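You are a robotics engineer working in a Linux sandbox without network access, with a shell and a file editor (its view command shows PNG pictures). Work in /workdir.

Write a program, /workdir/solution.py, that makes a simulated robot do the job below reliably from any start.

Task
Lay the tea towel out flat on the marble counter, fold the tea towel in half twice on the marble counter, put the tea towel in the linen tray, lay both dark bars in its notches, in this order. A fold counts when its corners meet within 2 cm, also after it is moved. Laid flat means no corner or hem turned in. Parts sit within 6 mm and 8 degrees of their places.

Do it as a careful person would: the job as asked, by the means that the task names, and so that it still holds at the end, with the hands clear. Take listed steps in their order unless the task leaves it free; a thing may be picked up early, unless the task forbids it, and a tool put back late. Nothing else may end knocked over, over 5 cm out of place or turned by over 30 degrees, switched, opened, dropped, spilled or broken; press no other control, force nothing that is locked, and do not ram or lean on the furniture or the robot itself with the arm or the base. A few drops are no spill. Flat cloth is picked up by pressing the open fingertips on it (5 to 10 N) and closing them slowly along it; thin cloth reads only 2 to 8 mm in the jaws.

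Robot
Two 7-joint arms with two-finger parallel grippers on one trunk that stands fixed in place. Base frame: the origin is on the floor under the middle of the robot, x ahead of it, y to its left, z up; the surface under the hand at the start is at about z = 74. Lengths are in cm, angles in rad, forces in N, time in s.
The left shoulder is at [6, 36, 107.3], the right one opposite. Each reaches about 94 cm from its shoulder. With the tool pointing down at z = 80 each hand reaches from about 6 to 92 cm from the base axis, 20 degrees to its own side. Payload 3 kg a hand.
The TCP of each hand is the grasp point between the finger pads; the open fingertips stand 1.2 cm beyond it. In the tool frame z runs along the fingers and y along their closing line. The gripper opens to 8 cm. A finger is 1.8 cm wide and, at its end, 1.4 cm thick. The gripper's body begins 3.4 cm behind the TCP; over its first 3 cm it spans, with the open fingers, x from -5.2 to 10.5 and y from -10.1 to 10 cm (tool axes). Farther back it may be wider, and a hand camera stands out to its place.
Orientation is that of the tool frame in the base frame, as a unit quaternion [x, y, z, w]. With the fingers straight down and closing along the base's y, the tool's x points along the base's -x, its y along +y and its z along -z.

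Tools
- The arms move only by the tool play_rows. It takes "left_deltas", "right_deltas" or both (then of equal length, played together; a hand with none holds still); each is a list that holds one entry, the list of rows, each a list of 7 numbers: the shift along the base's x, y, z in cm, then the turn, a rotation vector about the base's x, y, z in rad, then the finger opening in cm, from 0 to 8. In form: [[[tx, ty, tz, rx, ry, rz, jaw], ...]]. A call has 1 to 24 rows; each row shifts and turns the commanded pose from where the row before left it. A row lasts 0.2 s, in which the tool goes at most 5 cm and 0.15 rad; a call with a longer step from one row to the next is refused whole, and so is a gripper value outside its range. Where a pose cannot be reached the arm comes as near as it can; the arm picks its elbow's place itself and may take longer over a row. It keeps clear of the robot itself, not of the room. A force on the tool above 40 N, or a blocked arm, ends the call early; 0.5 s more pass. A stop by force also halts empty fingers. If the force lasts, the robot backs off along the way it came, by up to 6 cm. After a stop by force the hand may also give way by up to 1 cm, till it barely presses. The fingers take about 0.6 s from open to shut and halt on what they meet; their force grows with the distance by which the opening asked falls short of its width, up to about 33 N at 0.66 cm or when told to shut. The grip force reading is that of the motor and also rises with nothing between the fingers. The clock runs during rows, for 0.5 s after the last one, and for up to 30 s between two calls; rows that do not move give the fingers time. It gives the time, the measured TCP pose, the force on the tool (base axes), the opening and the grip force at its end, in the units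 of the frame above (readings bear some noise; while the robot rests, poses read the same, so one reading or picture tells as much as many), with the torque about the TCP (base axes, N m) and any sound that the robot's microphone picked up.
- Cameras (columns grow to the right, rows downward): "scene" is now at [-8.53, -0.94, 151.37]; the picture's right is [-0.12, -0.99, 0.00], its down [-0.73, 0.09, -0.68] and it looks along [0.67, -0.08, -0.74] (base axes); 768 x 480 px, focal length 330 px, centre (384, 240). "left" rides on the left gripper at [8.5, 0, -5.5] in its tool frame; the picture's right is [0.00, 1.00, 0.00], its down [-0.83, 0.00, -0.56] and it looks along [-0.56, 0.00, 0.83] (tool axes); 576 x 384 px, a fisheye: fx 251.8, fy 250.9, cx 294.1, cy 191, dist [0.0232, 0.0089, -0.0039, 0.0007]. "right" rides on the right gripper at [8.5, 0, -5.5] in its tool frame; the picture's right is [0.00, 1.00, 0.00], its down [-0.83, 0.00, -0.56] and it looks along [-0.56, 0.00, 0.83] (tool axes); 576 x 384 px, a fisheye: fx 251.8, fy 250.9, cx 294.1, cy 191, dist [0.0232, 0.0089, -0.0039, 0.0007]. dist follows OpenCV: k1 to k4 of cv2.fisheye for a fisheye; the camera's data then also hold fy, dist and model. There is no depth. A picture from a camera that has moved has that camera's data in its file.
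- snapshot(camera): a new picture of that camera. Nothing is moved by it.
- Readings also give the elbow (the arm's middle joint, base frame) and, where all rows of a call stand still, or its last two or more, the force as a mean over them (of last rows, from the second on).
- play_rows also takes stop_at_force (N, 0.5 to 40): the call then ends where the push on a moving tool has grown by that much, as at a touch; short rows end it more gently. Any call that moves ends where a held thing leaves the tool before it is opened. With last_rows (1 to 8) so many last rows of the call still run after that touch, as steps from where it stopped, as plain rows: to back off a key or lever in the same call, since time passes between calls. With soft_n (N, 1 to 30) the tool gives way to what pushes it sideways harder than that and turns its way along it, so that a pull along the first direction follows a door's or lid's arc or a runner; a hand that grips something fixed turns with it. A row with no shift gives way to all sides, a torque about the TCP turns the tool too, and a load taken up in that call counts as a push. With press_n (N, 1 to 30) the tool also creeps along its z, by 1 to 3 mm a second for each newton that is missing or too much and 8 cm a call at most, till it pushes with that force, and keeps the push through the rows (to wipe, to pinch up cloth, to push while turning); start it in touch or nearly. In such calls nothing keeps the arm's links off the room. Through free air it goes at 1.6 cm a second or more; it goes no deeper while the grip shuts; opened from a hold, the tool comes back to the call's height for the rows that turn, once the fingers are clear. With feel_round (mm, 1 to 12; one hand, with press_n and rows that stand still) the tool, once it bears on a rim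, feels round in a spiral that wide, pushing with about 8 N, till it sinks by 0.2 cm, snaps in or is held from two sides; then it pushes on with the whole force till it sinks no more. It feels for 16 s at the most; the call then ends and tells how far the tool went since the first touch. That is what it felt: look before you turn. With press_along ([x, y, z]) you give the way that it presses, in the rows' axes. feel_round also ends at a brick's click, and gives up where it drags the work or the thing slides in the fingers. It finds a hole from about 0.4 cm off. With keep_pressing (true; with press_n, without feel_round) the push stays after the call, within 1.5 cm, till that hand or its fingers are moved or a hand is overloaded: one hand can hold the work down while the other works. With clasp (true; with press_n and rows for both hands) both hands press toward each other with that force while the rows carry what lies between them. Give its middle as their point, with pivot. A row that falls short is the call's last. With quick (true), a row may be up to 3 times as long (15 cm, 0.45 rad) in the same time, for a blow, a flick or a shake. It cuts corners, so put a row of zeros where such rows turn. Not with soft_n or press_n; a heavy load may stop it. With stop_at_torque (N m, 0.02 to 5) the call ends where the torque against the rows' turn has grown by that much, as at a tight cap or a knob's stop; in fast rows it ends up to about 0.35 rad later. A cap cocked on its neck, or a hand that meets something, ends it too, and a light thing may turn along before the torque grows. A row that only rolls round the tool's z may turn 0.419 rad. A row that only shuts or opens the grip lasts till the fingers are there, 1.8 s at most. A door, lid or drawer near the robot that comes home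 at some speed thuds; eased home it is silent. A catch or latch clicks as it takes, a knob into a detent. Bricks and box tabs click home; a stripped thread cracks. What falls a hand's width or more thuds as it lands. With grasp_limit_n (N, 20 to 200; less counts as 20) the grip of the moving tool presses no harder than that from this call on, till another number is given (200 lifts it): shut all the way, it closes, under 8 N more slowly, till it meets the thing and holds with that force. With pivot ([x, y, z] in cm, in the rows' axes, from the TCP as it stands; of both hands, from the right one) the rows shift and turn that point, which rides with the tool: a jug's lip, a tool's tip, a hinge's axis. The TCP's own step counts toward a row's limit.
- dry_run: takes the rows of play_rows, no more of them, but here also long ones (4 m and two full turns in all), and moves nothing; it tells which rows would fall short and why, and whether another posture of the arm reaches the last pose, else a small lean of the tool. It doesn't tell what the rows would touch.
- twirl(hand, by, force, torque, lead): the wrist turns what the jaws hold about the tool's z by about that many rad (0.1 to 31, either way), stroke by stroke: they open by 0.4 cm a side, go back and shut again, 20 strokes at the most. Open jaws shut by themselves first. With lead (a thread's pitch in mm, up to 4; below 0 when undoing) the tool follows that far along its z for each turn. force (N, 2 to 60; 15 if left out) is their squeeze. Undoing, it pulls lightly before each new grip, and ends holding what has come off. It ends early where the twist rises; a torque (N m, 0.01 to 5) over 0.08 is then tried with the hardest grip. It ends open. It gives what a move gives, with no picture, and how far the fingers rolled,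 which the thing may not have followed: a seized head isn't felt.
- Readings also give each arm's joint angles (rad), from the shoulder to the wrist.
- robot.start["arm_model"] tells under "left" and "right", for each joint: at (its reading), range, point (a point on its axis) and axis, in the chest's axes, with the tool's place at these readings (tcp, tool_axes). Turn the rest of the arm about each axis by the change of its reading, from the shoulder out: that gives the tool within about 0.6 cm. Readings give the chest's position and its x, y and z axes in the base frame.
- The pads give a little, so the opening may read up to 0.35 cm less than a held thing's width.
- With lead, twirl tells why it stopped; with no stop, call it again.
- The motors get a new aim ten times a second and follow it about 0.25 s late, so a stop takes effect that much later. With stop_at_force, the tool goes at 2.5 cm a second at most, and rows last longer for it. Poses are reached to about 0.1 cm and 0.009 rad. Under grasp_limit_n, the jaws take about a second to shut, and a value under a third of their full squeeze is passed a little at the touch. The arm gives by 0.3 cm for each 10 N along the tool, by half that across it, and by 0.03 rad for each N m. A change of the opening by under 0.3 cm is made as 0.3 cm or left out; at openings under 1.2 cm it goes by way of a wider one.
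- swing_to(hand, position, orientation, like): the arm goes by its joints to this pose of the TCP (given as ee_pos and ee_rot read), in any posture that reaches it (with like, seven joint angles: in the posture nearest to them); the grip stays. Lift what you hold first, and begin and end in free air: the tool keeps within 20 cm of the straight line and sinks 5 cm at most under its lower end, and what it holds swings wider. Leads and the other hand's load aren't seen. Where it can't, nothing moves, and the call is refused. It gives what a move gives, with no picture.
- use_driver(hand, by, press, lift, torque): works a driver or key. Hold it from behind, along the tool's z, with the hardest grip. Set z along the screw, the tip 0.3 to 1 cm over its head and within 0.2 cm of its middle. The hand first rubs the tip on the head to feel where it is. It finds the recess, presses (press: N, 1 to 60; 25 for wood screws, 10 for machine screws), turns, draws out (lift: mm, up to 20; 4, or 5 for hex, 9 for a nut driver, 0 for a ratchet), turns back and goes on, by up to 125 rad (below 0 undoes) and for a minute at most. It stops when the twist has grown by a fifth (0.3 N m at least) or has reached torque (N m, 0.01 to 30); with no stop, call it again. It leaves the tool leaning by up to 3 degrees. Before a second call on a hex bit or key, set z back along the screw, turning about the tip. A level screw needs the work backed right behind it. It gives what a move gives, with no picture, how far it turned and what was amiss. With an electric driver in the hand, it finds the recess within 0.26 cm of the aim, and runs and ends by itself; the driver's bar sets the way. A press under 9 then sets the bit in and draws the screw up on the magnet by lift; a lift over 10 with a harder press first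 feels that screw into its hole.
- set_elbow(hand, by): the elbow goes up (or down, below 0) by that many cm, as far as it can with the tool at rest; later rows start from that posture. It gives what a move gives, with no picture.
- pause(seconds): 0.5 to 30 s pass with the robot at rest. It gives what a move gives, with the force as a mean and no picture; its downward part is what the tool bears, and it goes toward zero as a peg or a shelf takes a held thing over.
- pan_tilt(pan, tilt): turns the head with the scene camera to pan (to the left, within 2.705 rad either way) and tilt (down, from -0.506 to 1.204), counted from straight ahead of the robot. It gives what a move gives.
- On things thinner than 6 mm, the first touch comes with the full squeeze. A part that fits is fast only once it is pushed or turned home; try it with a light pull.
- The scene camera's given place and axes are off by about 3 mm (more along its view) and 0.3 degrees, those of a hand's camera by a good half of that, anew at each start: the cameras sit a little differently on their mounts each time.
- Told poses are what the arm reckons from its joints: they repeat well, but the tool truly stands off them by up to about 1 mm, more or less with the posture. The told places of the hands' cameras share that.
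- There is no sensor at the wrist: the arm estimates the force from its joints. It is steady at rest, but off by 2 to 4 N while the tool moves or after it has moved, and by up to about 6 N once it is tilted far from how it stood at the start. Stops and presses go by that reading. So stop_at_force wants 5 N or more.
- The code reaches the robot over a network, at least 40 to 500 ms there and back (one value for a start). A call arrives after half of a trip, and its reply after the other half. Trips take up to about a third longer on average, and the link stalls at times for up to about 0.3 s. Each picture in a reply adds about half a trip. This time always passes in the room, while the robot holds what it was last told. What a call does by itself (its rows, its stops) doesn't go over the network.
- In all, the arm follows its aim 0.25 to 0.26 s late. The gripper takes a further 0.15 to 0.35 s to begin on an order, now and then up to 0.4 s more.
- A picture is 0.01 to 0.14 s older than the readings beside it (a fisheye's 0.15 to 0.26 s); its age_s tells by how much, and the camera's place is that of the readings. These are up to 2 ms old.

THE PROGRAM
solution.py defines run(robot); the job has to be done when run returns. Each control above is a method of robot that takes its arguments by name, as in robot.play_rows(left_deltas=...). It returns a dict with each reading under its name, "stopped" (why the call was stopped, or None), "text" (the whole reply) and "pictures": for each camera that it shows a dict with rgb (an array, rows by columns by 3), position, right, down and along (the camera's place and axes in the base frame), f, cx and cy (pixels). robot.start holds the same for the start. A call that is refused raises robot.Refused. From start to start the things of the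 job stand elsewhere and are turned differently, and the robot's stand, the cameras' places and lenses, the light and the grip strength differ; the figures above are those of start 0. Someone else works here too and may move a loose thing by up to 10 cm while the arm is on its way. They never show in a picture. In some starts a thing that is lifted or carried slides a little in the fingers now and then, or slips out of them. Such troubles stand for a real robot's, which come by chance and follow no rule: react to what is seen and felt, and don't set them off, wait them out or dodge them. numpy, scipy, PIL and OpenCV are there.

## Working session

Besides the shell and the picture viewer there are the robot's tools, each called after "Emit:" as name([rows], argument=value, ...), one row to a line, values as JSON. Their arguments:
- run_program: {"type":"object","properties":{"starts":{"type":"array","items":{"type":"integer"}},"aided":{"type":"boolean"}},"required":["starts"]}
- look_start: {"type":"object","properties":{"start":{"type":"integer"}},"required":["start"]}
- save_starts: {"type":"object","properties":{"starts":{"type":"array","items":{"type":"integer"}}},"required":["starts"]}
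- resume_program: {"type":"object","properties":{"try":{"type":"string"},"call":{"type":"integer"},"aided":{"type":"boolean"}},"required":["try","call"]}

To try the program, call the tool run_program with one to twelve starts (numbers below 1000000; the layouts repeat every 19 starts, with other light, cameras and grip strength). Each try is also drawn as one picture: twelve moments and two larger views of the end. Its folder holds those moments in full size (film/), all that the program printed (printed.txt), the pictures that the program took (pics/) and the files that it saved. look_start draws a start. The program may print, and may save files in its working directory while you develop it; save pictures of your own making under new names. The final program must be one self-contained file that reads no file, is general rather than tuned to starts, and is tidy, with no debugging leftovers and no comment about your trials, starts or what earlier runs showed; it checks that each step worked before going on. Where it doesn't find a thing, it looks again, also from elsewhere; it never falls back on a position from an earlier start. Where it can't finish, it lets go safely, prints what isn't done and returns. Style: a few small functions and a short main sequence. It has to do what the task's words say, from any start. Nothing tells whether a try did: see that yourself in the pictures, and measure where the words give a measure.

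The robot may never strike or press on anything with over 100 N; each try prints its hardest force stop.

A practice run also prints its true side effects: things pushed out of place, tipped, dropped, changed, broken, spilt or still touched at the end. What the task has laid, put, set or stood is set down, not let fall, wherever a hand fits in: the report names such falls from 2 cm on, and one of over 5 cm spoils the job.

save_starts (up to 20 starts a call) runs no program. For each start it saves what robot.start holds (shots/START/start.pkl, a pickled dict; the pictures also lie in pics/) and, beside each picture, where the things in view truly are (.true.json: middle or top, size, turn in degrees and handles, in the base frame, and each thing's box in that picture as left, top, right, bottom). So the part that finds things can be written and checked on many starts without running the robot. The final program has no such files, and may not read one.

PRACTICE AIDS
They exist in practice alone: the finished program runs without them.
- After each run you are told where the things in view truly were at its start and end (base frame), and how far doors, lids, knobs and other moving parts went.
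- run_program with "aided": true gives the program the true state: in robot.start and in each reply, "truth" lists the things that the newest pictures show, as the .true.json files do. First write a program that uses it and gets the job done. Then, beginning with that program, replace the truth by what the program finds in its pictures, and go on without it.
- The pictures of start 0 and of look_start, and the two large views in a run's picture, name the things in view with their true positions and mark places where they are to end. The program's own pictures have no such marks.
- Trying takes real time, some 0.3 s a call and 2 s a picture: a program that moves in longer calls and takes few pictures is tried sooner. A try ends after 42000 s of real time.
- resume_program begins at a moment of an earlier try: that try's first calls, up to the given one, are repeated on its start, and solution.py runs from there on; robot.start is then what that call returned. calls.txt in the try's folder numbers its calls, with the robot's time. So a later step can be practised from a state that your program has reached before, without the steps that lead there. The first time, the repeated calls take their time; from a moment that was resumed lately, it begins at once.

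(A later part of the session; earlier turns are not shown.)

```bash
cd /workdir; ls; wc -l src/*; cat dev/build.sh; cat src/p0_head.py src/p1_see.py
```

```text
__pycache__
dev
keep
old
pics
runs
shots
solution.py
src
start0
v
   55 src/p0_head.py
  235 src/p1_see.py
  142 src/p2_things.py
  170 src/p3_move.py
  269 src/p4_towel.py
  152 src/p5_fold.py
  109 src/p6_bars.py
 1132 total
#!/bin/bash
# build.sh [experiment]  -> solution.py ; "final" leaves the wrapper out
cd /workdir
if [ "$1" = final ]; then cat src/p*.py > solution.py; else cat src/p*.py dev/spy.py ${1:+dev/$1.py} > solution.py; fi
python -m py_compile solution.py && wc -l solution.py
"""Spread a tea towel, fold it twice, put it in the linen tray and lay two bars across it.

Lengths are in cm and angles in degrees, in the robot's base frame.
"""
from collections import namedtuple
from contextlib import suppress
from itertools import permutations, product

import cv2
import numpy as np
from scipy import ndimage
from scipy.optimize import least_squares, minimize
from scipy.spatial.transform import Rotation

TOP = 74.0                      # height of the counter
TOUCH = 75.4                    # TCP height with the fingertips on cloth
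LONG, SHORT = 45.0, 35.0        # the towel's sides
STRIPE = 1.765                  # width of its stripes
CLEAR = 0.10                    # the worst misfit of a corner that lies open
INSET = 1.7                     # a corner is pinched this far along its hem
SPAN = 41.2                     # between the hands when they hold a long hem taut
OVERHANG = 4.0                  # of the folded towel's corner, to take it by its faces
TRAY = (28.0, 22.8)             # outer size of the tray
RIM, END_WALL = 78.6, 77.3      # heights of its notched walls and of its end walls
NOTCH, NOTCH_FLOOR = 6.0, 77.3  # how far the notches lie from its middle, and their height
BAR = (24.4, 1.6)               # length and thickness of a bar
GRIP_HEIGHT = 1.5               # of the TCP over a held bar's underside
TRIES, ROUNDS = 5, 12           # fresh starts with the towel, and rounds of looking and acting in a step
NEAREST = 38.0                  # the hands rise freely only this far from the trunk
HANDS = ("left", "right")
SHOULDER = {"left": np.array([6, 36, 107.3]), "right": np.array([6, -36, 107.3])}
MID_YAW = {"left": -65, "right": 35}    # the middle of each wrist's turning range
DOWN = Rotation.from_quat([0, 1, 0, 0])


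class Trouble(Exception):
    """A step did not work out."""


def unit(v):
    return np.asarray(v, float) / np.linalg.norm(v)


def way(angle):
    return np.array([np.cos(np.radians(angle)), np.sin(np.radians(angle))])


def heading(v):
    return np.degrees(np.arctan2(v[1], v[0]))


def left_of(v):
    return np.array([-v[1], v[0]])


# ---------------------------------------------------------------- seeing

def project(pic, points):
    """Pixel columns and rows of base-frame points."""
    d = points - np.asarray(pic["position"])
    x, y, z = d @ pic["right"], d @ pic["down"], d @ pic["along"]
    r = np.maximum(np.hypot(x, y), 1e-9)
    t = np.arctan2(r, z)
    if "dist" in pic:
        t = t * (1 + sum(k * t ** (2 * i + 2) for i, k in enumerate(pic["dist"])))
    else:
        t = np.tan(np.minimum(t, 1.5))
    return pic["cx"] + pic["f"] * t * x / r, pic["cy"] + pic.get("fy", pic["f"]) * t * y / r


def marble_white(rgb):
    """The log colour of the marble: the brightest large part of a picture."""
    rgb = cv2.blur(rgb.astype("f"), (5, 5))[:260].reshape(-1, 3)
    rgb = rgb[rgb.max(1) < 250]
    least = rgb.min(1)
    return np.log(np.median(rgb[least > np.percentile(least, 88)], 0) + 2)


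def balanced(pic, white):
    """The picture with its log colours against the marble's."""
    return {**pic, "log": (np.log(cv2.GaussianBlur(pic["rgb"].astype("f"), (0, 0), 0.6) + 2) - white).astype("f")}


def colours(pic, points):
    """Brightness, redness and yellowness at a grid of points, and which of them are in view."""
    u, v = project(pic, points)
    r, g, b = np.moveaxis(cv2.remap(pic["log"], u.astype("f"), v.astype("f"), cv2.INTER_LINEAR), -1, 0)
    rows, cols = pic["log"].shape[:2]
    seen = (u > 1) & (u < cols - 2) & (v > 1) & (v < rows - 2)
    if "dist" in pic:
        seen &= (np.hypot(u - pic["cx"], v - pic["cy"]) < 280) & (v < 325)
    return g, r - g, g - b, seen


class Plan:
    """A picture laid out on a level plane, with rows along x and columns along y."""

    def __init__(self, pic, low, high, z=TOP + 0.1, res=5):
        self.low, self.res = np.array(low, float), res
        self.x, self.y = np.meshgrid(*[np.arange(a, b, 1 / res) for a, b in zip(low, high)], indexing="ij")
        points = np.stack([self.x, self.y, np.full_like(self.x, z)], -1)
        self.light, self.red, self.yellow, self.seen = colours(pic, points)

    def at(self, image, points):
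        return ndimage.map_coordinates(image, ((points - self.low) * self.res).T, order=1, mode="nearest")

    def points(self, mask):
        return np.stack([self.x[mask], self.y[mask]], -1)

    def grown(self, mask, width):
        n = int(width * self.res) | 1
        return cv2.dilate(mask.astype("u1"), cv2.getStructuringElement(cv2.MORPH_ELLIPSE, (n, n))) > 0

    def opened(self, mask, width):
        return self.grown(~self.grown(~mask, width), width)

    def closed(self, mask, width):
        return ~self.opened(~mask, width)


def largest(mask):
    labels, count = ndimage.label(mask)
    return labels == 1 + np.argmax(np.bincount(labels.ravel(), minlength=2)[1:]) if count else mask


class Cloth(Plan):
    """A plan of the towel: tone runs from 0 (no cloth) to 1 (red check), mask is its outline."""

    def __init__(self, pic, counter, z=TOP + 0.1):
        super().__init__(pic, (counter.front - 10, counter.left - 110), (counter.front + 50, counter.left + 6), z)
        beside = (self.x < counter.front + 0.3) | (self.y > counter.left - 0.3)
        checks = self.opened((self.red > 0.55) & (self.yellow < 0.25) & self.seen & ~beside, 0.5)
        near = self.grown(largest(self.grown(checks, 5)), 4.5)
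        tint = self.red + 0.8 * self.yellow
        marble = (self.seen & ~near & ~beside & (np.abs(tint) < 0.15) & (self.light > -1.2)).astype("f")
        spread = lambda image: cv2.GaussianBlur(image, (0, 0), 4 * self.res)
        tint = tint - spread(tint * marble) / (spread(marble) + 1e-4)
        self.tone = (np.log1p(np.clip(tint, 0, 1) / 0.1) / np.log1p(10)).astype("f")
        dull = self.light + self.red < np.where(beside, -0.5, -1.0)
        other = ((self.yellow > np.where(beside, 0.14, 0.2)) | dull) & (self.red < 0.7)
        self.tone[~self.seen | ~near | self.opened(other, 0.3)] = 0
        body = self.opened((self.tone > 0.36) & (self.red > self.yellow) & ~beside, 0.5)
        self.mask = ndimage.binary_fill_holes(largest(self.opened(self.closed(body, 2.4), 1.0)))


def check_pattern(p, q, reds, firsts=(1.32, 1.615)):
    """The tone at p along the long hem and q along the short hem from a corner.

    reds tells for both hems whether the first stripe across them is a red one.
    """
    a, b = [0.5 + (0.5 - red) * np.tanh(2.7 * np.sin(np.pi * (np.maximum(s, 0.5) - first) / STRIPE))
            for s, red, first in zip((p, q), reds, firsts)]
    inside = (1 + np.tanh(p / 0.2)) * (1 + np.tanh(q / 0.2)) / 4
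    return inside * np.minimum(0.22 + 0.3 * (a + b) + 0.4 * a * b, 1)


def corner_weight(p, q):
    """How much each spot round a corner counts: most of all the bare marble next to it."""
    edge = np.minimum(p, q)
    weight = (edge > -2) * (np.maximum(p, q) < 5.2) * np.exp(-(p * p + q * q) / 25) * np.where(edge < -0.3, 2, 1)
    return weight / weight.sum()


Corner = namedtuple("Corner", "at long short misfit")


def fit_corner(cloth, at, long, short, reds):
    """Refine a corner's place and the directions of its hems against the check pattern."""
    p, q = np.mgrid[-1.9:5.2:0.25, -1.9:5.2:0.25].reshape(2, -1)
    model, weight = check_pattern(p, q, reds), corner_weight(p, q)
    spots = lambda s: s[:2] + np.outer(p, s[2:4]) + np.outer(q, s[4:])

    def residual(s):
        error = cloth.at(cloth.tone, spots(s)) - model
        stretch = [np.hypot(*s[2:4]) - 1, np.hypot(*s[4:]) - 1, 0.15 * s[2:4] @ s[4:]]
        return np.r_[np.sqrt(weight) * (error - np.clip(weight @ error, -0.1, 0.1)), 0.3 * np.array(stretch)]

    s = least_squares(residual, np.r_[at, long, short], x_scale=[1, 1, .2, .2, .2, .2], max_nfev=25).x
    unseen = weight @ (1 - cloth.at(cloth.seen.astype("f"), spots(s)))
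    return Corner(s[:2], unit(s[2:4]), unit(s[4:]), np.linalg.norm(residual(s)) + 0.3 * unseen)


def find_corners(cloth, limit):
    """The towel's corners that lie open on the marble, the clearest first."""
    offsets = np.moveaxis(np.mgrid[-7:7.01:2 / cloth.res, -7:7.01:2 / cloth.res], 0, -1)
    small = cv2.GaussianBlur(cloth.tone, (0, 0), 1)[::2, ::2]
    blur = lambda image, kernel: cv2.filter2D(image, -1, kernel.astype("f"), borderType=cv2.BORDER_CONSTANT)
    hems = [np.array([way(a), way(a + span)]) for a in range(0, 360, 10) for span in (78, 98)]
    fits = []
    for reds in product((0, 1), repeat=2):
        errors = []
        for hem in hems:
            p, q = np.moveaxis(offsets @ np.linalg.inv(hem), -1, 0)
            model, weight = check_pattern(p, q, reds, (1.47, 1.47)), corner_weight(p, q)
            errors.append(blur(small ** 2, weight) - 2 * blur(small, weight * model) + (weight * model ** 2).sum())
        error, best = np.min(errors, 0), np.argmin(errors, 0)
        dips = np.argwhere((error == ndimage.minimum_filter(error, 5)) & (error < 0.035))
        for dip in sorted(dips, key=lambda d: error[tuple(d)])[:4]:
            at, (u, v) = cloth.low + dip * 2 / cloth.res, hems[best[tuple(dip)]]
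            fits += [fit_corner(cloth, at, u, v, reds), fit_corner(cloth, at, v, u, reds[::-1])]
    corners = []
    for fit in sorted(fits, key=lambda c: c.misfit):
        if fit.misfit < limit and all(np.linalg.norm(fit.at - c.at) > 4 for c in corners):
            corners.append(fit)
    return corners


def outline(cloth, beyond=0.0):
    """The corners of the folded towel, from straight lines along its four sides where they lie past x = beyond."""
    body = cloth.closed(cloth.mask, 6)
    rim = cloth.points(body & cloth.grown(~body, 0.6))
    box, lines = cv2.boxPoints(cv2.minAreaRect(rim.astype("f"))), []
    for a, b in zip(box, np.roll(box, -1, 0)):
        along, across = ((rim - (a + b) / 2) @ v for v in (unit(b - a), left_of(unit(b - a))))
        side = rim[(np.abs(along) < np.linalg.norm(b - a) / 2 - 2) & (np.abs(across) < 3.5) & (rim[:, 0] > beyond)]
        if len(side) < 20:
            raise Trouble("the towel is out of shape")
        u, v, x, y = cv2.fitLine(side.astype("f"), cv2.DIST_L1, 0, 0.01, 0.001).ravel()
        lines.append([-v, u, v * x - u * y])
    meets = np.cross(lines, np.roll(lines, 1, 0)).astype(float)
    return meets[:, :2] / meets[:, 2:]


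def in_order(quad, ahead):
    """A quadrangle's near left, near right, far right and far left corner, as seen looking along ahead."""
    ways = np.array([way(heading(ahead) + turn) for turn in (135, -135, -45, 45)])
    return quad[np.argmax(ways @ np.array([unit(corner - quad.mean(0)) for corner in quad]).T, 1)]


def sides(quad):
    return np.linalg.norm(quad - np.roll(quad, -1, 0), axis=1)


def check_size(quad, length, width, slack):
    if np.abs(sides(quad) - [length, width] * 2).max() > slack:
        raise Trouble("the towel is out of shape")
    return quad


Sheet = namedtuple("Sheet", "at misfit flaw")


def whole_pattern(p, q, reds):
    """The tone at p along the towel's length and q along its width from its middle."""
    a, b = [0.5 + (0.5 - red) * np.tanh(2.7 * np.sin(np.pi * s / STRIPE)) for s, red in zip((p, q), reds)]
    inside = (1 + np.tanh((LONG / 2 - np.abs(p)) / 0.2)) * (1 + np.tanh((SHORT / 2 - np.abs(q)) / 0.2)) / 4
    return inside * np.minimum(0.22 + 0.3 * (a + b) + 0.4 * a * b, 1)


def fit_sheet(cloth, front):
    """Bend the whole check pattern on to the spread towel.

    Gives the places of its points, counted from the middle to the left and to the back, and the mean and worst misfit.
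    """
    near_left, near_right, far_right, far_left = check_size(in_order(outline(cloth), way(0)), LONG, SHORT, 7)
    back = unit(far_left + far_right - near_left - near_right)
    p, q = np.mgrid[-23.2:23.3:0.4, -18.2:18.3:0.4]
    terms = lambda p, q: np.polynomial.legendre.legvander2d(np.divide(p, LONG / 2), np.divide(q, SHORT / 2), (6, 5))
    basis, orders = terms(p, q).reshape(p.size, -1), np.add.outer(range(7), range(6)).ravel()
    guess = (far_left + far_right) / 2 + np.outer(p / LONG, far_left - far_right) + np.outer(q - SHORT / 2, back)

    def refine(shape, model, order, blur):
        tone = cv2.GaussianBlur(cloth.tone, (0, 0), blur * cloth.res)
        slopes, stiffness = np.gradient(tone, 1 / cloth.res), np.tile(np.where(orders > order, 1e6, 1 + orders ** 2 / 4), 2)
        for _ in range(12):
            spots = basis @ shape
            on_top = spots[:, 0] > front + 0.6
            error = (ndimage.gaussian_filter(model, blur / 0.4).ravel() - cloth.at(tone, spots)) * on_top
            slope = np.hstack([basis * (cloth.at(s, spots) * on_top)[:, None] for s in slopes])
            shape = shape + np.linalg.solve(slope.T @ slope + np.diag(stiffness), slope.T @ error).reshape(2, -1).T
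        return error.std(), shape, model, error.reshape(p.shape)

    start = np.linalg.lstsq(basis, guess, rcond=None)[0]
    fit = min((refine(start, whole_pattern(p, q, reds), 2, 0.5) for reds in product((0, 1), repeat=2)), key=lambda f: f[0])
    for order, blur in ((4, 0.5), (11, 0.2)):
        fit = refine(fit[1], fit[2], order, blur)
    misfit, shape, _, error = fit
    return Sheet(lambda p, q: (terms(p, q) @ shape).squeeze(), misfit, np.sqrt(ndimage.gaussian_filter(error ** 2, 1.5).max()))


def sheet_corners(sheet, inset=0.0):
    """The near left, near right, far right and far left corner, or the points so far inside of both hems."""
    return sheet.at(np.array([1, -1, -1, 1]) * (LONG / 2 - inset), np.array([-1, -1, 1, 1]) * (SHORT / 2 - inset))


def unevenness(sheet):
    """The worst sign of a crease, a turned-in corner or a turned-in hem: below 1 on a towel that lies flat."""
    quad = sheet_corners(sheet)
    tips = 6 * np.sqrt(2) - np.linalg.norm(quad - sheet_corners(sheet, 6), axis=1)
    return max(sheet.flaw / 0.26, tips.max() / 0.85, np.max([LONG, SHORT] * 2 - sides(quad)) / 1.0)
```

```bash
cd /workdir; cat src/p2_things.py src/p3_move.py
```

```text
Counter = namedtuple("Counter", "front left")
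Pose = namedtuple("Pose", "at angle")


def commonest(values, within=0.7):
    """The value round which most of the values gather."""
    values = np.asarray(values)
    close = np.abs(values[:, None] - values) < within
    return float(np.median(values[close[close.sum(1).argmax()]]))


def find_counter(pic):
    """The front and left edges of the marble."""
    plan = Plan(pic, (20, -80), (100, 80), TOP, res=4)
    pale = (np.abs(plan.red) < 0.13) & (np.abs(plan.yellow) < 0.1) & (plan.light > -0.85) & plan.seen
    marble = largest(plan.opened(plan.closed(pale, 0.8), 4))
    if marble.sum() < 1200 * plan.res ** 2:
        return None
    front = commonest(plan.x[marble.argmax(0), 0][marble.any(0)])
    rows = marble.any(1) & (plan.x[:, 0] < front + 30)
    return Counter(front, commonest(plan.y[0, -1 - marble[:, ::-1].argmax(1)][rows]))


def find_card(pics, counter):
    """Points along the foot of the printed card at the back, from the plane in which two views of its print agree."""
    across, up = np.meshgrid(np.arange(-40, 40, 0.7), np.arange(0, 18, 0.7))

    def card(s):
        foot = np.array([s[0], counter.left - 45]) + across[..., None] * way(90 + s[1])
        return np.dstack([foot + (up * np.sin(np.radians(s[2])))[..., None] * way(s[1]),
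                          TOP + up * np.cos(np.radians(s[2]))])

    def prints(s):
        views = [colours(pic, card(s)) for pic in pics]
        return [np.clip(-red - yellow - 0.2, 0, 0.4) * views[0][3] * views[1][3] for _, red, yellow, _ in views]

    def discord(s):
        a, b = prints(s)
        return -(a * b).sum() / np.sqrt((a * a).sum() * (b * b).sum() + 1)

    guess = min(product(counter.front + np.arange(28, 56, 1.5), range(-24, 25, 6), (10, 25)), key=discord)
    best = minimize(discord, guess, method="Nelder-Mead", options={"initial_simplex": guess + np.eye(4, 3) * (1, 4, 6)})
    if best.fun > -0.6:
        return []
    printed = across[np.minimum(*prints(best.x)) > 0.1]
    return card(best.x)[0, (across[0] > printed.min() - 5) & (across[0] < printed.max() + 5), :2]


def ramp(value, zero, one):
    return np.clip((value - zero) / (one - zero), 0, 1)


def like_tray(light, red, yellow):
    return ramp(yellow, 0.03, 0.25) * ramp(red, -0.1, 0.05)


def like_bar(light, red, yellow):
    return ramp(red, 0.04, 0.16) * ramp(red, 0.6, 0.45) * ramp(red - yellow, -0.02, 0.04) * ramp(light + red, -0.15, -0.3)


def outside(points, oblong, size):
    """How far points lie outside an oblong of the given pose and size."""
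    return np.maximum(*[np.abs((points - oblong.at) @ way(oblong.angle + 90 * k)) - size[k] / 2 for k in (0, 1)])


Box = namedtuple("Box", "size bottom end_top side_top likeness")
TRAY_BOX = Box(TRAY, TOP, END_WALL, RIM, like_tray)


def bar_box(bottom):
    return Box(BAR, bottom, bottom + BAR[1], bottom + BAR[1], like_bar)


def fit_box(pic, box, rough):
    """The exact pose of an oblong thing, from its outline against the background, or None."""
    along, out = np.meshgrid(np.linspace(-0.4, 0.4, 31), np.arange(-0.55, 0.6, 0.1))
    camera = [(pic["position"][:2] - rough.at) @ way(rough.angle + turn) for turn in (0, 90)]
    strips = []
    for axis, sign in product((0, 1), (-1, 1)):
        z = box.bottom if sign * camera[axis] > box.size[axis] / 2 else (box.end_top, box.side_top)[axis]
        level = [sign * (box.size[axis] / 2 + out), along * box.size[1 - axis]]
        strips.append(np.dstack([level[axis], level[1 - axis], np.full_like(out, z)]))
    spots, inside = np.vstack(strips), np.vstack([0.5 - 0.5 * np.tanh(out / 0.15)] * 4)

    def misfit(s):
        points = spots @ Rotation.from_euler("z", s[2], degrees=True).as_matrix().T + [s[0], s[1], 0]
        return np.abs(box.likeness(*colours(pic, points)[:3]) - inside).mean()

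    steps = np.arange(-1.6, 1.7, 0.4)
    guess = min((np.r_[rough.at, rough.angle] + d for d in product(steps, steps, (-2, 0, 2))), key=misfit)
    best = minimize(misfit, guess, method="Nelder-Mead", options={"initial_simplex": guess + np.eye(4, 3) * (.3, .3, 1)})
    return Pose(best.x[:2], best.x[2]) if best.fun < 0.3 else None


def find_boxes(pic, counter, box):
    """The poses of all oblong things of one kind on the right of the counter, the clearest first."""
    plan = Plan(pic, (counter.front - 4, counter.left - 125), (counter.front + 60, counter.left - 35),
                (box.bottom + box.side_top) / 2, res=3)
    alike = (box.likeness(plan.light, plan.red, plan.yellow) * plan.seen * (plan.x > counter.front + 0.2)).astype("f")
    offsets = np.moveaxis(np.mgrid[-20:20.01:1 / plan.res, -20:20.01:1 / plan.res], 0, -1)
    angles, scores = np.arange(-45, 135, 3), []
    for out in (outside(offsets, Pose(0, angle), box.size) for angle in angles):
        core, flank = np.abs(out + 0.8) < 0.7, np.abs(out - 1) < 0.4
        scores.append(cv2.filter2D(alike, -1, (core / core.sum() - 0.6 * flank / flank.sum()).astype("f")))
    score, poses = np.max(scores, 0), []
    while score.max() > 0.5:
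        i, j = np.unravel_index(score.argmax(), score.shape)
        rough = Pose(np.array([plan.x[i, j], plan.y[i, j]]), angles[np.argmax([s[i, j] for s in scores])])
        score[outside(np.dstack([plan.x, plan.y]), rough, np.add(box.size, (8, 0))) < 1] = 0
        poses.append(fit_box(pic, box, rough))
    return [found for found in poses if found]


def notch_lines(tray):
    """The poses that bars have in the far and in the near pair of notches."""
    return [Pose(tray.at + end * NOTCH * way(tray.angle), tray.angle + 90) for end in (1, -1)]


def profile(pic, line, along, z, aside=0.0):
    """Brightness, redness and yellowness along a level line."""
    across = np.multiply.outer(aside + np.linspace(-0.35, 0.35, 5), way(line.angle + 90))
    level = line.at + np.multiply.outer(along, way(line.angle)) + across[:, None]
    return np.mean(colours(pic, np.dstack([level, np.full(level.shape[:2], z)]))[:3], 1)


def bar_lies_in(pic, line):
    light, red, _ = profile(pic, line, np.arange(-7, 7, 0.1), NOTCH_FLOOR + BAR[1])
    return np.mean((red > 0.15) & (red < 0.5) & (light + red < -0.2)) > 0.85


def bar_shift(pic, line):
    """How far the middle of a bar in its notches lies from the middle between the tray's walls."""
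    along, shifts = np.arange(-18, 18, 0.05), np.arange(-5, 5, 0.05)

    def middle(inside, length):
        steps = np.gradient(ndimage.gaussian_filter1d(inside, 4))
        return shifts[np.argmax(np.interp(shifts - length / 2, along, steps) - np.interp(shifts + length / 2, along, steps))]

    seen = profile(pic, line, along, NOTCH_FLOOR + BAR[1])
    light, red, _ = seen - np.median(seen[:, np.abs(along) < 7], 1, keepdims=True)
    walls = sum(like_tray(*profile(pic, line, along, RIM, aside)) for aside in (-2.5, 2.5))
    return middle(-np.minimum(np.hypot(light, 2 * red), 0.8), BAR[0]) - middle(walls, TRAY[1])


# ---------------------------------------------------------------- moving

def pose(at, z, yaw, lean=0.0):
    """A hand's pose: it faces the heading yaw, and its fingers point to the right of straight down by lean."""
    return np.array([at[0], at[1], z, yaw, lean], float)


def raised(spot, z):
    return pose(spot, z, *spot[3:])


def wrist_turn(hand, yaw):
    """The heading as it lies within the hand's turning range."""
    return (yaw - MID_YAW[hand] + 180) % 360 - 180 + MID_YAW[hand]


Edge = namedtuple("Edge", "at along inward")


def over(hand, edge, z):
    """The pose over a point of an edge, with the jaws across it."""
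    return pose(edge.at, z, wrist_turn(hand, heading(edge.along)))


def orientation(hand, spot):
    """The tool's orientation for a pose, tipped outward where the arm is too short for it and inward where cramped."""
    out, angles = spot[:3] - SHOULDER[hand], np.arange(-40, 80) * 0.015
    turn = Rotation.from_euler("xz", [-spot[4], spot[3]], degrees=True) * DOWN
    tips = Rotation.from_rotvec(np.outer(angles, unit([out[1], -out[0], 0]))) * turn
    fingers = tips.apply([0, 0, 1])
    wrist = out - 20.7 * fingers
    along = (wrist * fingers).sum(1)
    stretch = np.hypot(along, np.linalg.norm(wrist - along[:, None] * fingers, axis=1) - 8.8)
    strain = np.abs(stretch - np.clip(stretch, np.clip(spot[2] - 58, 19, 27), 70))
    return tips[int(np.argmin(strain + 0.5 * np.abs(angles)))]


class Arms:
    """Both arms and the cameras."""

    def __init__(self, robot):
        self.robot, self.state = robot, dict(robot.start)
        self.jaw = {hand: self.opening(hand) * (self.opening(hand) > 2) for hand in HANDS}
        self.white = {}

    def at(self, hand):
        return np.array(self.state[hand + "_ee_pos"], float)

    def turn(self, hand):
        return Rotation.from_quat(self.state[hand + "_ee_rot"])

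    def here(self, hand, z=None):
        """The upright pose nearest to the hand's, at height z if that is given."""
        q = (self.turn(hand) * DOWN.inv()).as_quat()
        yaw = wrist_turn(hand, np.degrees(2 * np.arctan2(q[2], q[3])))
        return pose(self.at(hand), z or self.at(hand)[2], yaw)

    def aloft(self, hand, z):
        """The upright pose over the hand, at height z or more."""
        x, y, height, yaw, _ = self.here(hand)
        return pose((max(x, NEAREST), y), max(z, height), yaw)

    def opening(self, hand):
        return min(self.state[hand + "_opening"], 8.0)

    def holds(self, hand):
        return self.jaw[hand] == 0 and self.opening(hand) > 0.08

    def play(self, rows, **options):
        """Play rows for one or both hands and tell whether they were cut short."""
        deltas = {hand + "_deltas": [np.asarray(r, float).tolist()] for hand, r in rows.items()}
        try:
            self.state.update(self.robot.play_rows(**deltas, **options))
        except self.robot.Refused as refusal:
            raise Trouble(f"a move was refused: {refusal}") from refusal
        return bool(self.state["stopped"])

    def leg(self, hand, start, turn, end, count):
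        """The rows that take a hand from a pose, held at the given turn, to another."""
        extra = (turn * orientation(hand, start).inv()).as_rotvec()
        turns = Rotation.concatenate([Rotation.from_rotvec(extra * (1 - s)) * orientation(hand, start + (end - start) * s)
                                      for s in np.linspace(0, 1, count + 1)])
        shift = np.tile((end - start)[:3] / count, (count, 1))
        return np.c_[shift, (turns[1:] * turns[:-1].inv()).as_rotvec(), np.full(count, self.jaw[hand])]

    def rows(self, paths, step):
        """The rows that take the hands through their lists of poses together."""
        rows, starts = {hand: [] for hand in paths}, {hand: (self.here(hand), self.turn(hand)) for hand in paths}
        for ends in zip(*paths.values()):
            count, excess = 1, 2
            while excess > 1:
                legs = {hand: self.leg(hand, *starts[hand], end, count) for hand, end in zip(paths, ends)}
                excess = max(np.linalg.norm(leg[:, :6].reshape(-1, 2, 3) / [[step], [0.145]], axis=2).max()
                             for leg in legs.values())
                count = int(np.ceil(count * excess))
            for hand, end in zip(paths, ends):
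                rows[hand] += list(legs[hand])
                starts[hand] = end, orientation(hand, end)
        return rows

    def move(self, step=4.8, **paths):
        """Move the hands through their lists of poses, by at most step in a row."""
        rows = self.rows(paths, step)
        for first in range(0, max(map(len, rows.values()), default=0), 24):
            if self.play({hand: r[first:first + 24] for hand, r in rows.items()}):
                raise Trouble(self.state["stopped"].split(";")[0])
        for hand, path in paths.items():
            if np.linalg.norm(self.at(hand) - path[-1][:3]) > 1.5:
                raise Trouble(f"the {hand} hand did not get where it was sent")

    def feel(self, force, **paths):
        """Move slowly and tell whether a push of that force ended the move."""
        return self.play(self.rows(paths, 0.5), stop_at_force=force)

    def grip(self, width, *hands):
        self.jaw.update(dict.fromkeys(hands, width))
        self.play(dict.fromkeys(hands, [[0] * 6 + [width]]))

    def press(self, force, **steps):
        """Bear down on what lies under the fingertips, then go on through rows while pressing."""
        return self.play({hand: [[0] * 6 + [self.jaw[hand]]] * 4 + rows for hand, rows in steps.items()}, press_n=force)

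    def touch_down(self, **spots):
        """Bring the fingertips to just over the cloth, or to whatever they meet first."""
        self.move(**{hand: [raised(spot, max(self.at(hand)[2] - 4, 80.5)), raised(spot, 80.5)] for hand, spot in spots.items()})
        self.feel(10, **{hand: [raised(spot, TOUCH + 0.8)] for hand, spot in spots.items()})

    def pinch(self, width, force, **edges):
        """Press the open fingertips on the cloth and close them along it, from wider apart if they catch nothing.

        One finger sweeps an edge inward against the other. Where an edge has no inward, both close alike.
        """
        for extra in (0, 0.9, 1.8):
            self.jaw.update(dict.fromkeys(edges, width + extra))
            widths, step = np.linspace(width + extra, 1.4, round((width + extra - 1.4) / 0.6) + 1, retstep=True)
            self.touch_down(**{hand: over(hand, edge._replace(at=edge.at + (widths[0] / 2 - 2) * edge.inward), TOUCH)
                               for hand, edge in edges.items()})
            self.press(force, **{hand: [[*edge.inward * -step / 2, 0, 0, 0, 0, w] for w in widths[1:]]
                                 for hand, edge in edges.items()})
            self.grip(0, *edges)
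            edges = {hand: edge for hand, edge in edges.items() if not self.holds(hand)}
            if not edges:
                return
        raise Trouble("the pinch caught no cloth")

    def rise(self, *hands, z=88):
        self.move(**{hand: [self.here(hand, max(81.5, self.at(hand)[2])), self.aloft(hand, z)] for hand in hands})

    def release(self, width, *hands):
        self.grip(width, *hands)
        self.rise(*hands)

    def stroke(self, force, width, **strokes):
        """Press the fingertips on something at one pose and slide it to another."""
        self.jaw.update(dict.fromkeys(strokes, width))
        self.move(**{hand: [raised(start, 88)] for hand, (start, _) in strokes.items()})
        self.touch_down(**{hand: start for hand, (start, _) in strokes.items()})
        self.press(force, **self.rows({hand: [raised(end, self.at(hand)[2])] for hand, (_, end) in strokes.items()}, 1.4))
        self.rise(*strokes)

    def rest(self, seconds):
        self.state.update(self.robot.pause(seconds=seconds))

    def look(self, camera):
        pic = self.robot.snapshot(camera=camera)["pictures"][camera]
        if camera not in self.white:
            self.white[camera] = marble_white(pic["rgb"])
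        return balanced(pic, self.white[camera])
```

```bash
cd /workdir; cat src/p4_towel.py
```

```text
# ---------------------------------------------------------------- finding the way about

Site = namedtuple("Site", "front left back lane")


def first_sight(arms):
    for tilt in (0.85, 0.7, 1.0, 0.85):
        counter = find_counter(arms.look("scene"))
        if counter:
            return counter
        arms.robot.pan_tilt(pan=0, tilt=tilt)
    raise Trouble("the marble counter does not show")


def survey(arms):
    """The marble's edges, how far back it is free, and the y of the middle of the towel's place."""
    rough = first_sight(arms)
    arms.move(left=[pose((rough.front + 11, rough.left - 28), 107, 0)],
              right=[pose((rough.front + 11, rough.left - 72), 107, 0)])
    arms.rest(0.5)
    pics = [arms.look(hand) for hand in HANDS]
    fronts = [seen.front for seen in map(find_counter, pics) if seen and abs(seen.front - rough.front - 1.5) < 2.5]
    counter = Counter(max(fronts, default=rough.front + 1.5) + 0.25, rough.left)
    lane, card = np.clip(counter.left - 34, 8, 21), find_card(pics, counter)
    back = min([counter.front + 45] + [x for x, y in card if y > lane - 24])
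    return Site(*counter, back, lane)


def parked(site, hand):
    return pose((site.front + 10, site.lane + {"left": 26, "right": -44}[hand]), 104, 0)


def see_cloth(arms, site, hand, z=TOP + 0.1):
    cloth = Cloth(arms.look(hand), site, z)
    if cloth.mask.sum() < 60 * cloth.res ** 2:
        raise Trouble("the towel does not show")
    return cloth


def view(arms, site, hand, at, height, z=TOP + 0.1):
    """The towel at the level z, as one hand's camera sees it from over a place."""
    arms.jaw[hand] = 1.5
    arms.move(**{hand: [pose((max(at[0], NEAREST), at[1]), height, 0)]})
    return see_cloth(arms, site, hand, z)


def overview(arms, site):
    """The towel as seen from over its place, or else from over the tray."""
    arms.move(right=[parked(site, "right")])
    with suppress(Trouble):
        cloth = view(arms, site, "left", (site.front + 12, site.lane + 2), 107)
        if cloth.points(cloth.mask)[:, 1].mean() > site.lane - 28:
            return cloth
    arms.move(left=[parked(site, "left")])
    return view(arms, site, "right", (site.front + 12, site.lane - 44), 107)


def abreast(y, span, *points):
    """Paths for both hands, facing each other, through points (x, z) or (x, z, lean)."""
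    return {hand: [pose((x, y + side * span / 2), z, -90 * side, -side * sum(lean)) for x, z, *lean in points]
            for hand, side in zip(HANDS, (1, -1))}


def put_down(arms, site):
    """Lower what cloth the hands hold on to the counter, and take them clear."""
    paths = {}
    for hand in HANDS:
        if arms.holds(hand) and (arms.at(hand)[2] > 82 or arms.at(hand)[0] < site.front):
            start = arms.aloft(hand, 88)
            spot = pose((site.front + 14, np.clip(start[1], site.lane - 18, site.lane + 18)), *start[2:])
            paths[hand] = [start, spot, raised(spot, 81)]
    with suppress(Trouble):
        arms.move(step=3, **paths)
    with suppress(Trouble):
        arms.release(4, *HANDS)


# ---------------------------------------------------------------- spreading the towel

def long_edge(corner):
    """The point of the long hem that is pinched to hold a corner."""
    across = left_of(corner.long)
    return Edge(corner.at + INSET * corner.long, corner.long, across * np.sign(across @ corner.short))


def handed(corner, hand):
    """The corner with that hem taken as its long one which the hand would hold at the front of the flat towel."""
    if (left_of(corner.long) @ corner.short > 0) == (hand == "left"):
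        return corner
    return corner._replace(long=corner.short, short=corner.long)


def can_pinch(site, hand, corner):
    spot = over(hand, long_edge(handed(corner, hand)), TOUCH)
    return (np.linalg.norm(spot[:2] - SHOULDER[hand][:2]) < 80 and abs(spot[3] - MID_YAW[hand]) < 155
            and site.front - 1.5 < spot[0] < site.back - 9)


def draw_in(arms, site, hand, corner):
    """Slide a corner inward if it lies so near the counter's edge that a finger would miss the top."""
    edge = long_edge(corner)
    lack = site.front + 0.3 - (edge.at - 2 * edge.inward)[0]
    if lack < 0:
        return corner
    x, y = corner.at + 5 * unit(corner.long + corner.short)
    at, slide = np.array([max(x, site.front + 2), y]), (lack + 1.5) * way(0)
    arms.stroke(4, 0, **{hand: (pose(at, TOUCH, 0), pose(at + slide, TOUCH, 0))})
    return corner._replace(at=corner.at + slide)


def pinch_corners(arms, site, **corners):
    """Hover over the corners and pinch them if they lie open in a close picture; tell whether they did."""
    corners = {hand: draw_in(arms, site, hand, handed(corner, hand)) for hand, corner in corners.items()}
    arms.jaw.update(dict.fromkeys(corners, 6))
    arms.move(**{hand: [over(hand, long_edge(corner), z) for z in (max(arms.at(hand)[2] - 8, 88), 87)]
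                 for hand, corner in corners.items()})
    edges = {}
    for hand, corner in corners.items():
        again = [handed(c, hand) for c in find_corners(Cloth(arms.look(hand), site), CLEAR + 0.01)]
        again = [c for c in again if np.linalg.norm(c.at - corner.at) < 3 and c.long @ corner.long > 0.8]
        if not again:
            return False
        edges[hand] = long_edge(again[0])
    arms.pinch(4.8, 8, **edges)
    return True


def trail(arms, site, height=101):
    """Hang the towel from the left hand and draw it along the counter, so that its lowest corner trails behind."""
    x, end = site.front + 13, min(site.left - 4, site.lane + 28)
    arms.move(left=[pose((x, arms.at("left")[1]), 104, arms.here("left")[3]), pose((x, end - 39), 138, -90),
                    pose((x, end - 54), 136, -90)], right=[parked(site, "right")] * 3)
    arms.rest(1)
    arms.move(step=3, left=[pose((x, end - 50), 132, -90), pose((x, end - 21), height + 21, -90), pose((x, end), height, -90)])
    return end


def pinch_tail(arms, site, hand, head):
    """Pinch the trailing end of a towel that was drawn along to y = head."""
    cloth = view(arms, site, hand, (site.front + 11, head - 42), 102)
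    points = cloth.points(cloth.opened(cloth.mask, 2))
    depth = points[:, 1] - points[:, 1].min()
    if hand == "right" and head - points[:, 1].min() < 22:
        raise Trouble("the towel does not trail")
    arms.pinch(7, 8, **{hand: Edge(points[np.abs(depth - 3) < 1].mean(0) - 3 * way(90), way(0), way(90))})


def lay_diagonal(arms, site):
    """Stretch the towel, held by opposite corners, and lay it as a triangle whose free corners point at the robot."""
    y, span = min(site.lane + 29, site.left - 5) - 25, np.linalg.norm(arms.at("left") - arms.at("right"))
    near, far = max(site.front - 3, NEAREST - 2), min(site.front + 30, site.back - 7)
    arms.rise("right", z=82)
    arms.move(**abreast(y, np.clip(span, 30, 46), (site.front + 10, 108), (near, 106)))
    arms.feel(8, **abreast(y, 51, (near, 106)))
    span = arms.at("left")[1] - arms.at("right")[1] - 2
    arms.move(step=2.5, **abreast(y, span, (near, 100), (near + 7, 96), (far, 84)))
    arms.release(4, "right")


def pinch_mate(arms, site):
    """Pinch the triangle's free corner that shares a long hem with the one in the left hand, if it lies open."""
    held = arms.at("left")[:2]
    for corner in find_corners(view(arms, site, "right", (site.front + 9, held[1] - 36), 101), CLEAR):
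        hem = held - corner.at
        if (SHORT + 0.5 < np.linalg.norm(hem) < LONG + 1 and hem[0] > 7
                and unit(hem) @ handed(corner, "right").long > 0.8 and can_pinch(site, "right", corner)):
            return pinch_corners(arms, site, right=corner)
    return False


def lay_flat(arms, site):
    """Hang the towel by its long hem and lay it down toward the robot."""
    arms.rise(*HANDS, z=84)
    arms.move(**abreast(site.lane, 35, (site.front + 14, 115)))
    arms.feel(10, **abreast(site.lane, SPAN, (site.front + 14, 115)))
    span = arms.at("left")[1] - arms.at("right")[1]
    if span < 38:
        raise Trouble("the hands hold no long hem")
    x = np.clip(site.back + 2.5, site.front + 37.5, site.front + 42)
    arms.move(step=3, **abreast(site.lane, span, (x, 113, 10), (x, 110.5, 10)))
    arms.rest(1.5)
    arms.move(step=3.5, **abreast(site.lane, span, (x - 8, 105.5, 10), (x - 33.5, 79.8)))
    arms.release(5, *HANDS)


def smooth(arms, site, sheet):
    """Slide the towel till its near hem hangs over the counter's edge and falls open, and draw it back."""
    near, far = sheet.at([14, -14], [-8.5] * 2), sheet.at([14, -14], [13.5] * 2)
    far[:, 0] += site.front + 1.5 - near[:, 0]
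    for points, x in ((near, site.front + 1.5), (far, min(site.front + 33, site.back - 4))):
        ys = points[:, 1] - points[:, 1].mean() + site.lane
        arms.stroke(4, 8, **{hand: (pose(at, TOUCH, 0), pose((x, y), TOUCH, 0)) for hand, at, y in zip(HANDS, points, ys)})
        far[:, 1] += site.lane - points[:, 1].mean()


def spread_by_hem(arms, site, cloth, sheet):
    """Lay a nearly flat towel down anew by its two near corners, if they lie open."""
    corners = find_corners(cloth, CLEAR + 0.03)
    hem = {hand: c for hand, at in zip(HANDS, sheet_corners(sheet)) for c in corners
           if np.linalg.norm(c.at - at) < 2 and can_pinch(site, hand, c)}
    if len(hem) < 2 or not pinch_corners(arms, site, **hem):
        return False
    lay_flat(arms, site)
    return True


def spread_by_corner(arms, site, cloth):
    """From one corner, get the one opposite, then the other end of its long hem, and lay the towel down."""
    corners = [c for c in find_corners(cloth, CLEAR + 0.02) if can_pinch(site, "left", c) and c.at[1] > site.lane - 20]
    corners.sort(key=lambda c: c.misfit + 0.02 * (handed(c, "left") is not c))
    arms.move(right=[arms.aloft("right", 95), parked(site, "right")])
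    if not any(pinch_corners(arms, site, left=corner) for corner in corners[:3]):
        pinch_tail(arms, site, "left", shake_out(arms, site))
    for _ in range(3):
        pinch_tail(arms, site, "right", trail(arms, site))
        lay_diagonal(arms, site)
        if pinch_mate(arms, site):
            return lay_flat(arms, site)
    raise Trouble("the second corner does not show")


def shake_out(arms, site):
    """Pinch the towel anywhere, let it hang and draw it out lengthwise; give the y that it was drawn to."""
    cloth = overview(arms, site)
    points = cloth.points(~cloth.grown(~cloth.mask, 6) & (cloth.x > site.front + 4) & (cloth.x < site.back - 9))
    if not len(points):
        raise Trouble("the towel is out of reach")
    at = points[np.random.default_rng().integers(len(points))]
    hand = "left" if at[1] > site.lane - 20 else "right"
    arms.move(**{other: [pose(at, 100, 0) if other == hand else parked(site, other)] for other in HANDS})
    arms.pinch(6, 8, **{hand: Edge(at, way(0), np.zeros(2))})
    arms.rise(hand, z=122)
    if hand == "right":
        raise Trouble("the towel has to come back to its place")
    head = trail(arms, site, 81)
    arms.release(4, "left")
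    return head


def in_place(site, sheet):
    quad = sheet_corners(sheet)
    return np.abs(quad.mean(0) - (site.front + 19, site.lane)).max() < 6 and abs(quad[0, 0] - quad[1, 0]) < 6


def spread(arms, site):
    """Lay the towel out flat, and give how it lies."""
    remedies = 0
    for done in range(ROUNDS):
        cloth, sheet = overview(arms, site), None
        with suppress(Trouble):
            sheet = fit_sheet(cloth, site.front)
        if remedies % 2 and sheet and in_place(site, sheet) and unevenness(sheet) < 1 + 0.04 * done:
            return sheet
        try:
            if not sheet or sheet.misfit > 0.1 or remedies > 4:
                remedies = 0
                spread_by_corner(arms, site, cloth)
            elif remedies % 2 == 0:
                remedies += 1
                smooth(arms, site, sheet)
            else:
                remedies += 1
                spread_by_hem(arms, site, cloth, sheet)
        except Trouble as trouble:
            print("Spreading the towel again:", trouble)
            put_down(arms, site)
    raise Trouble("the towel is not laid flat")
```

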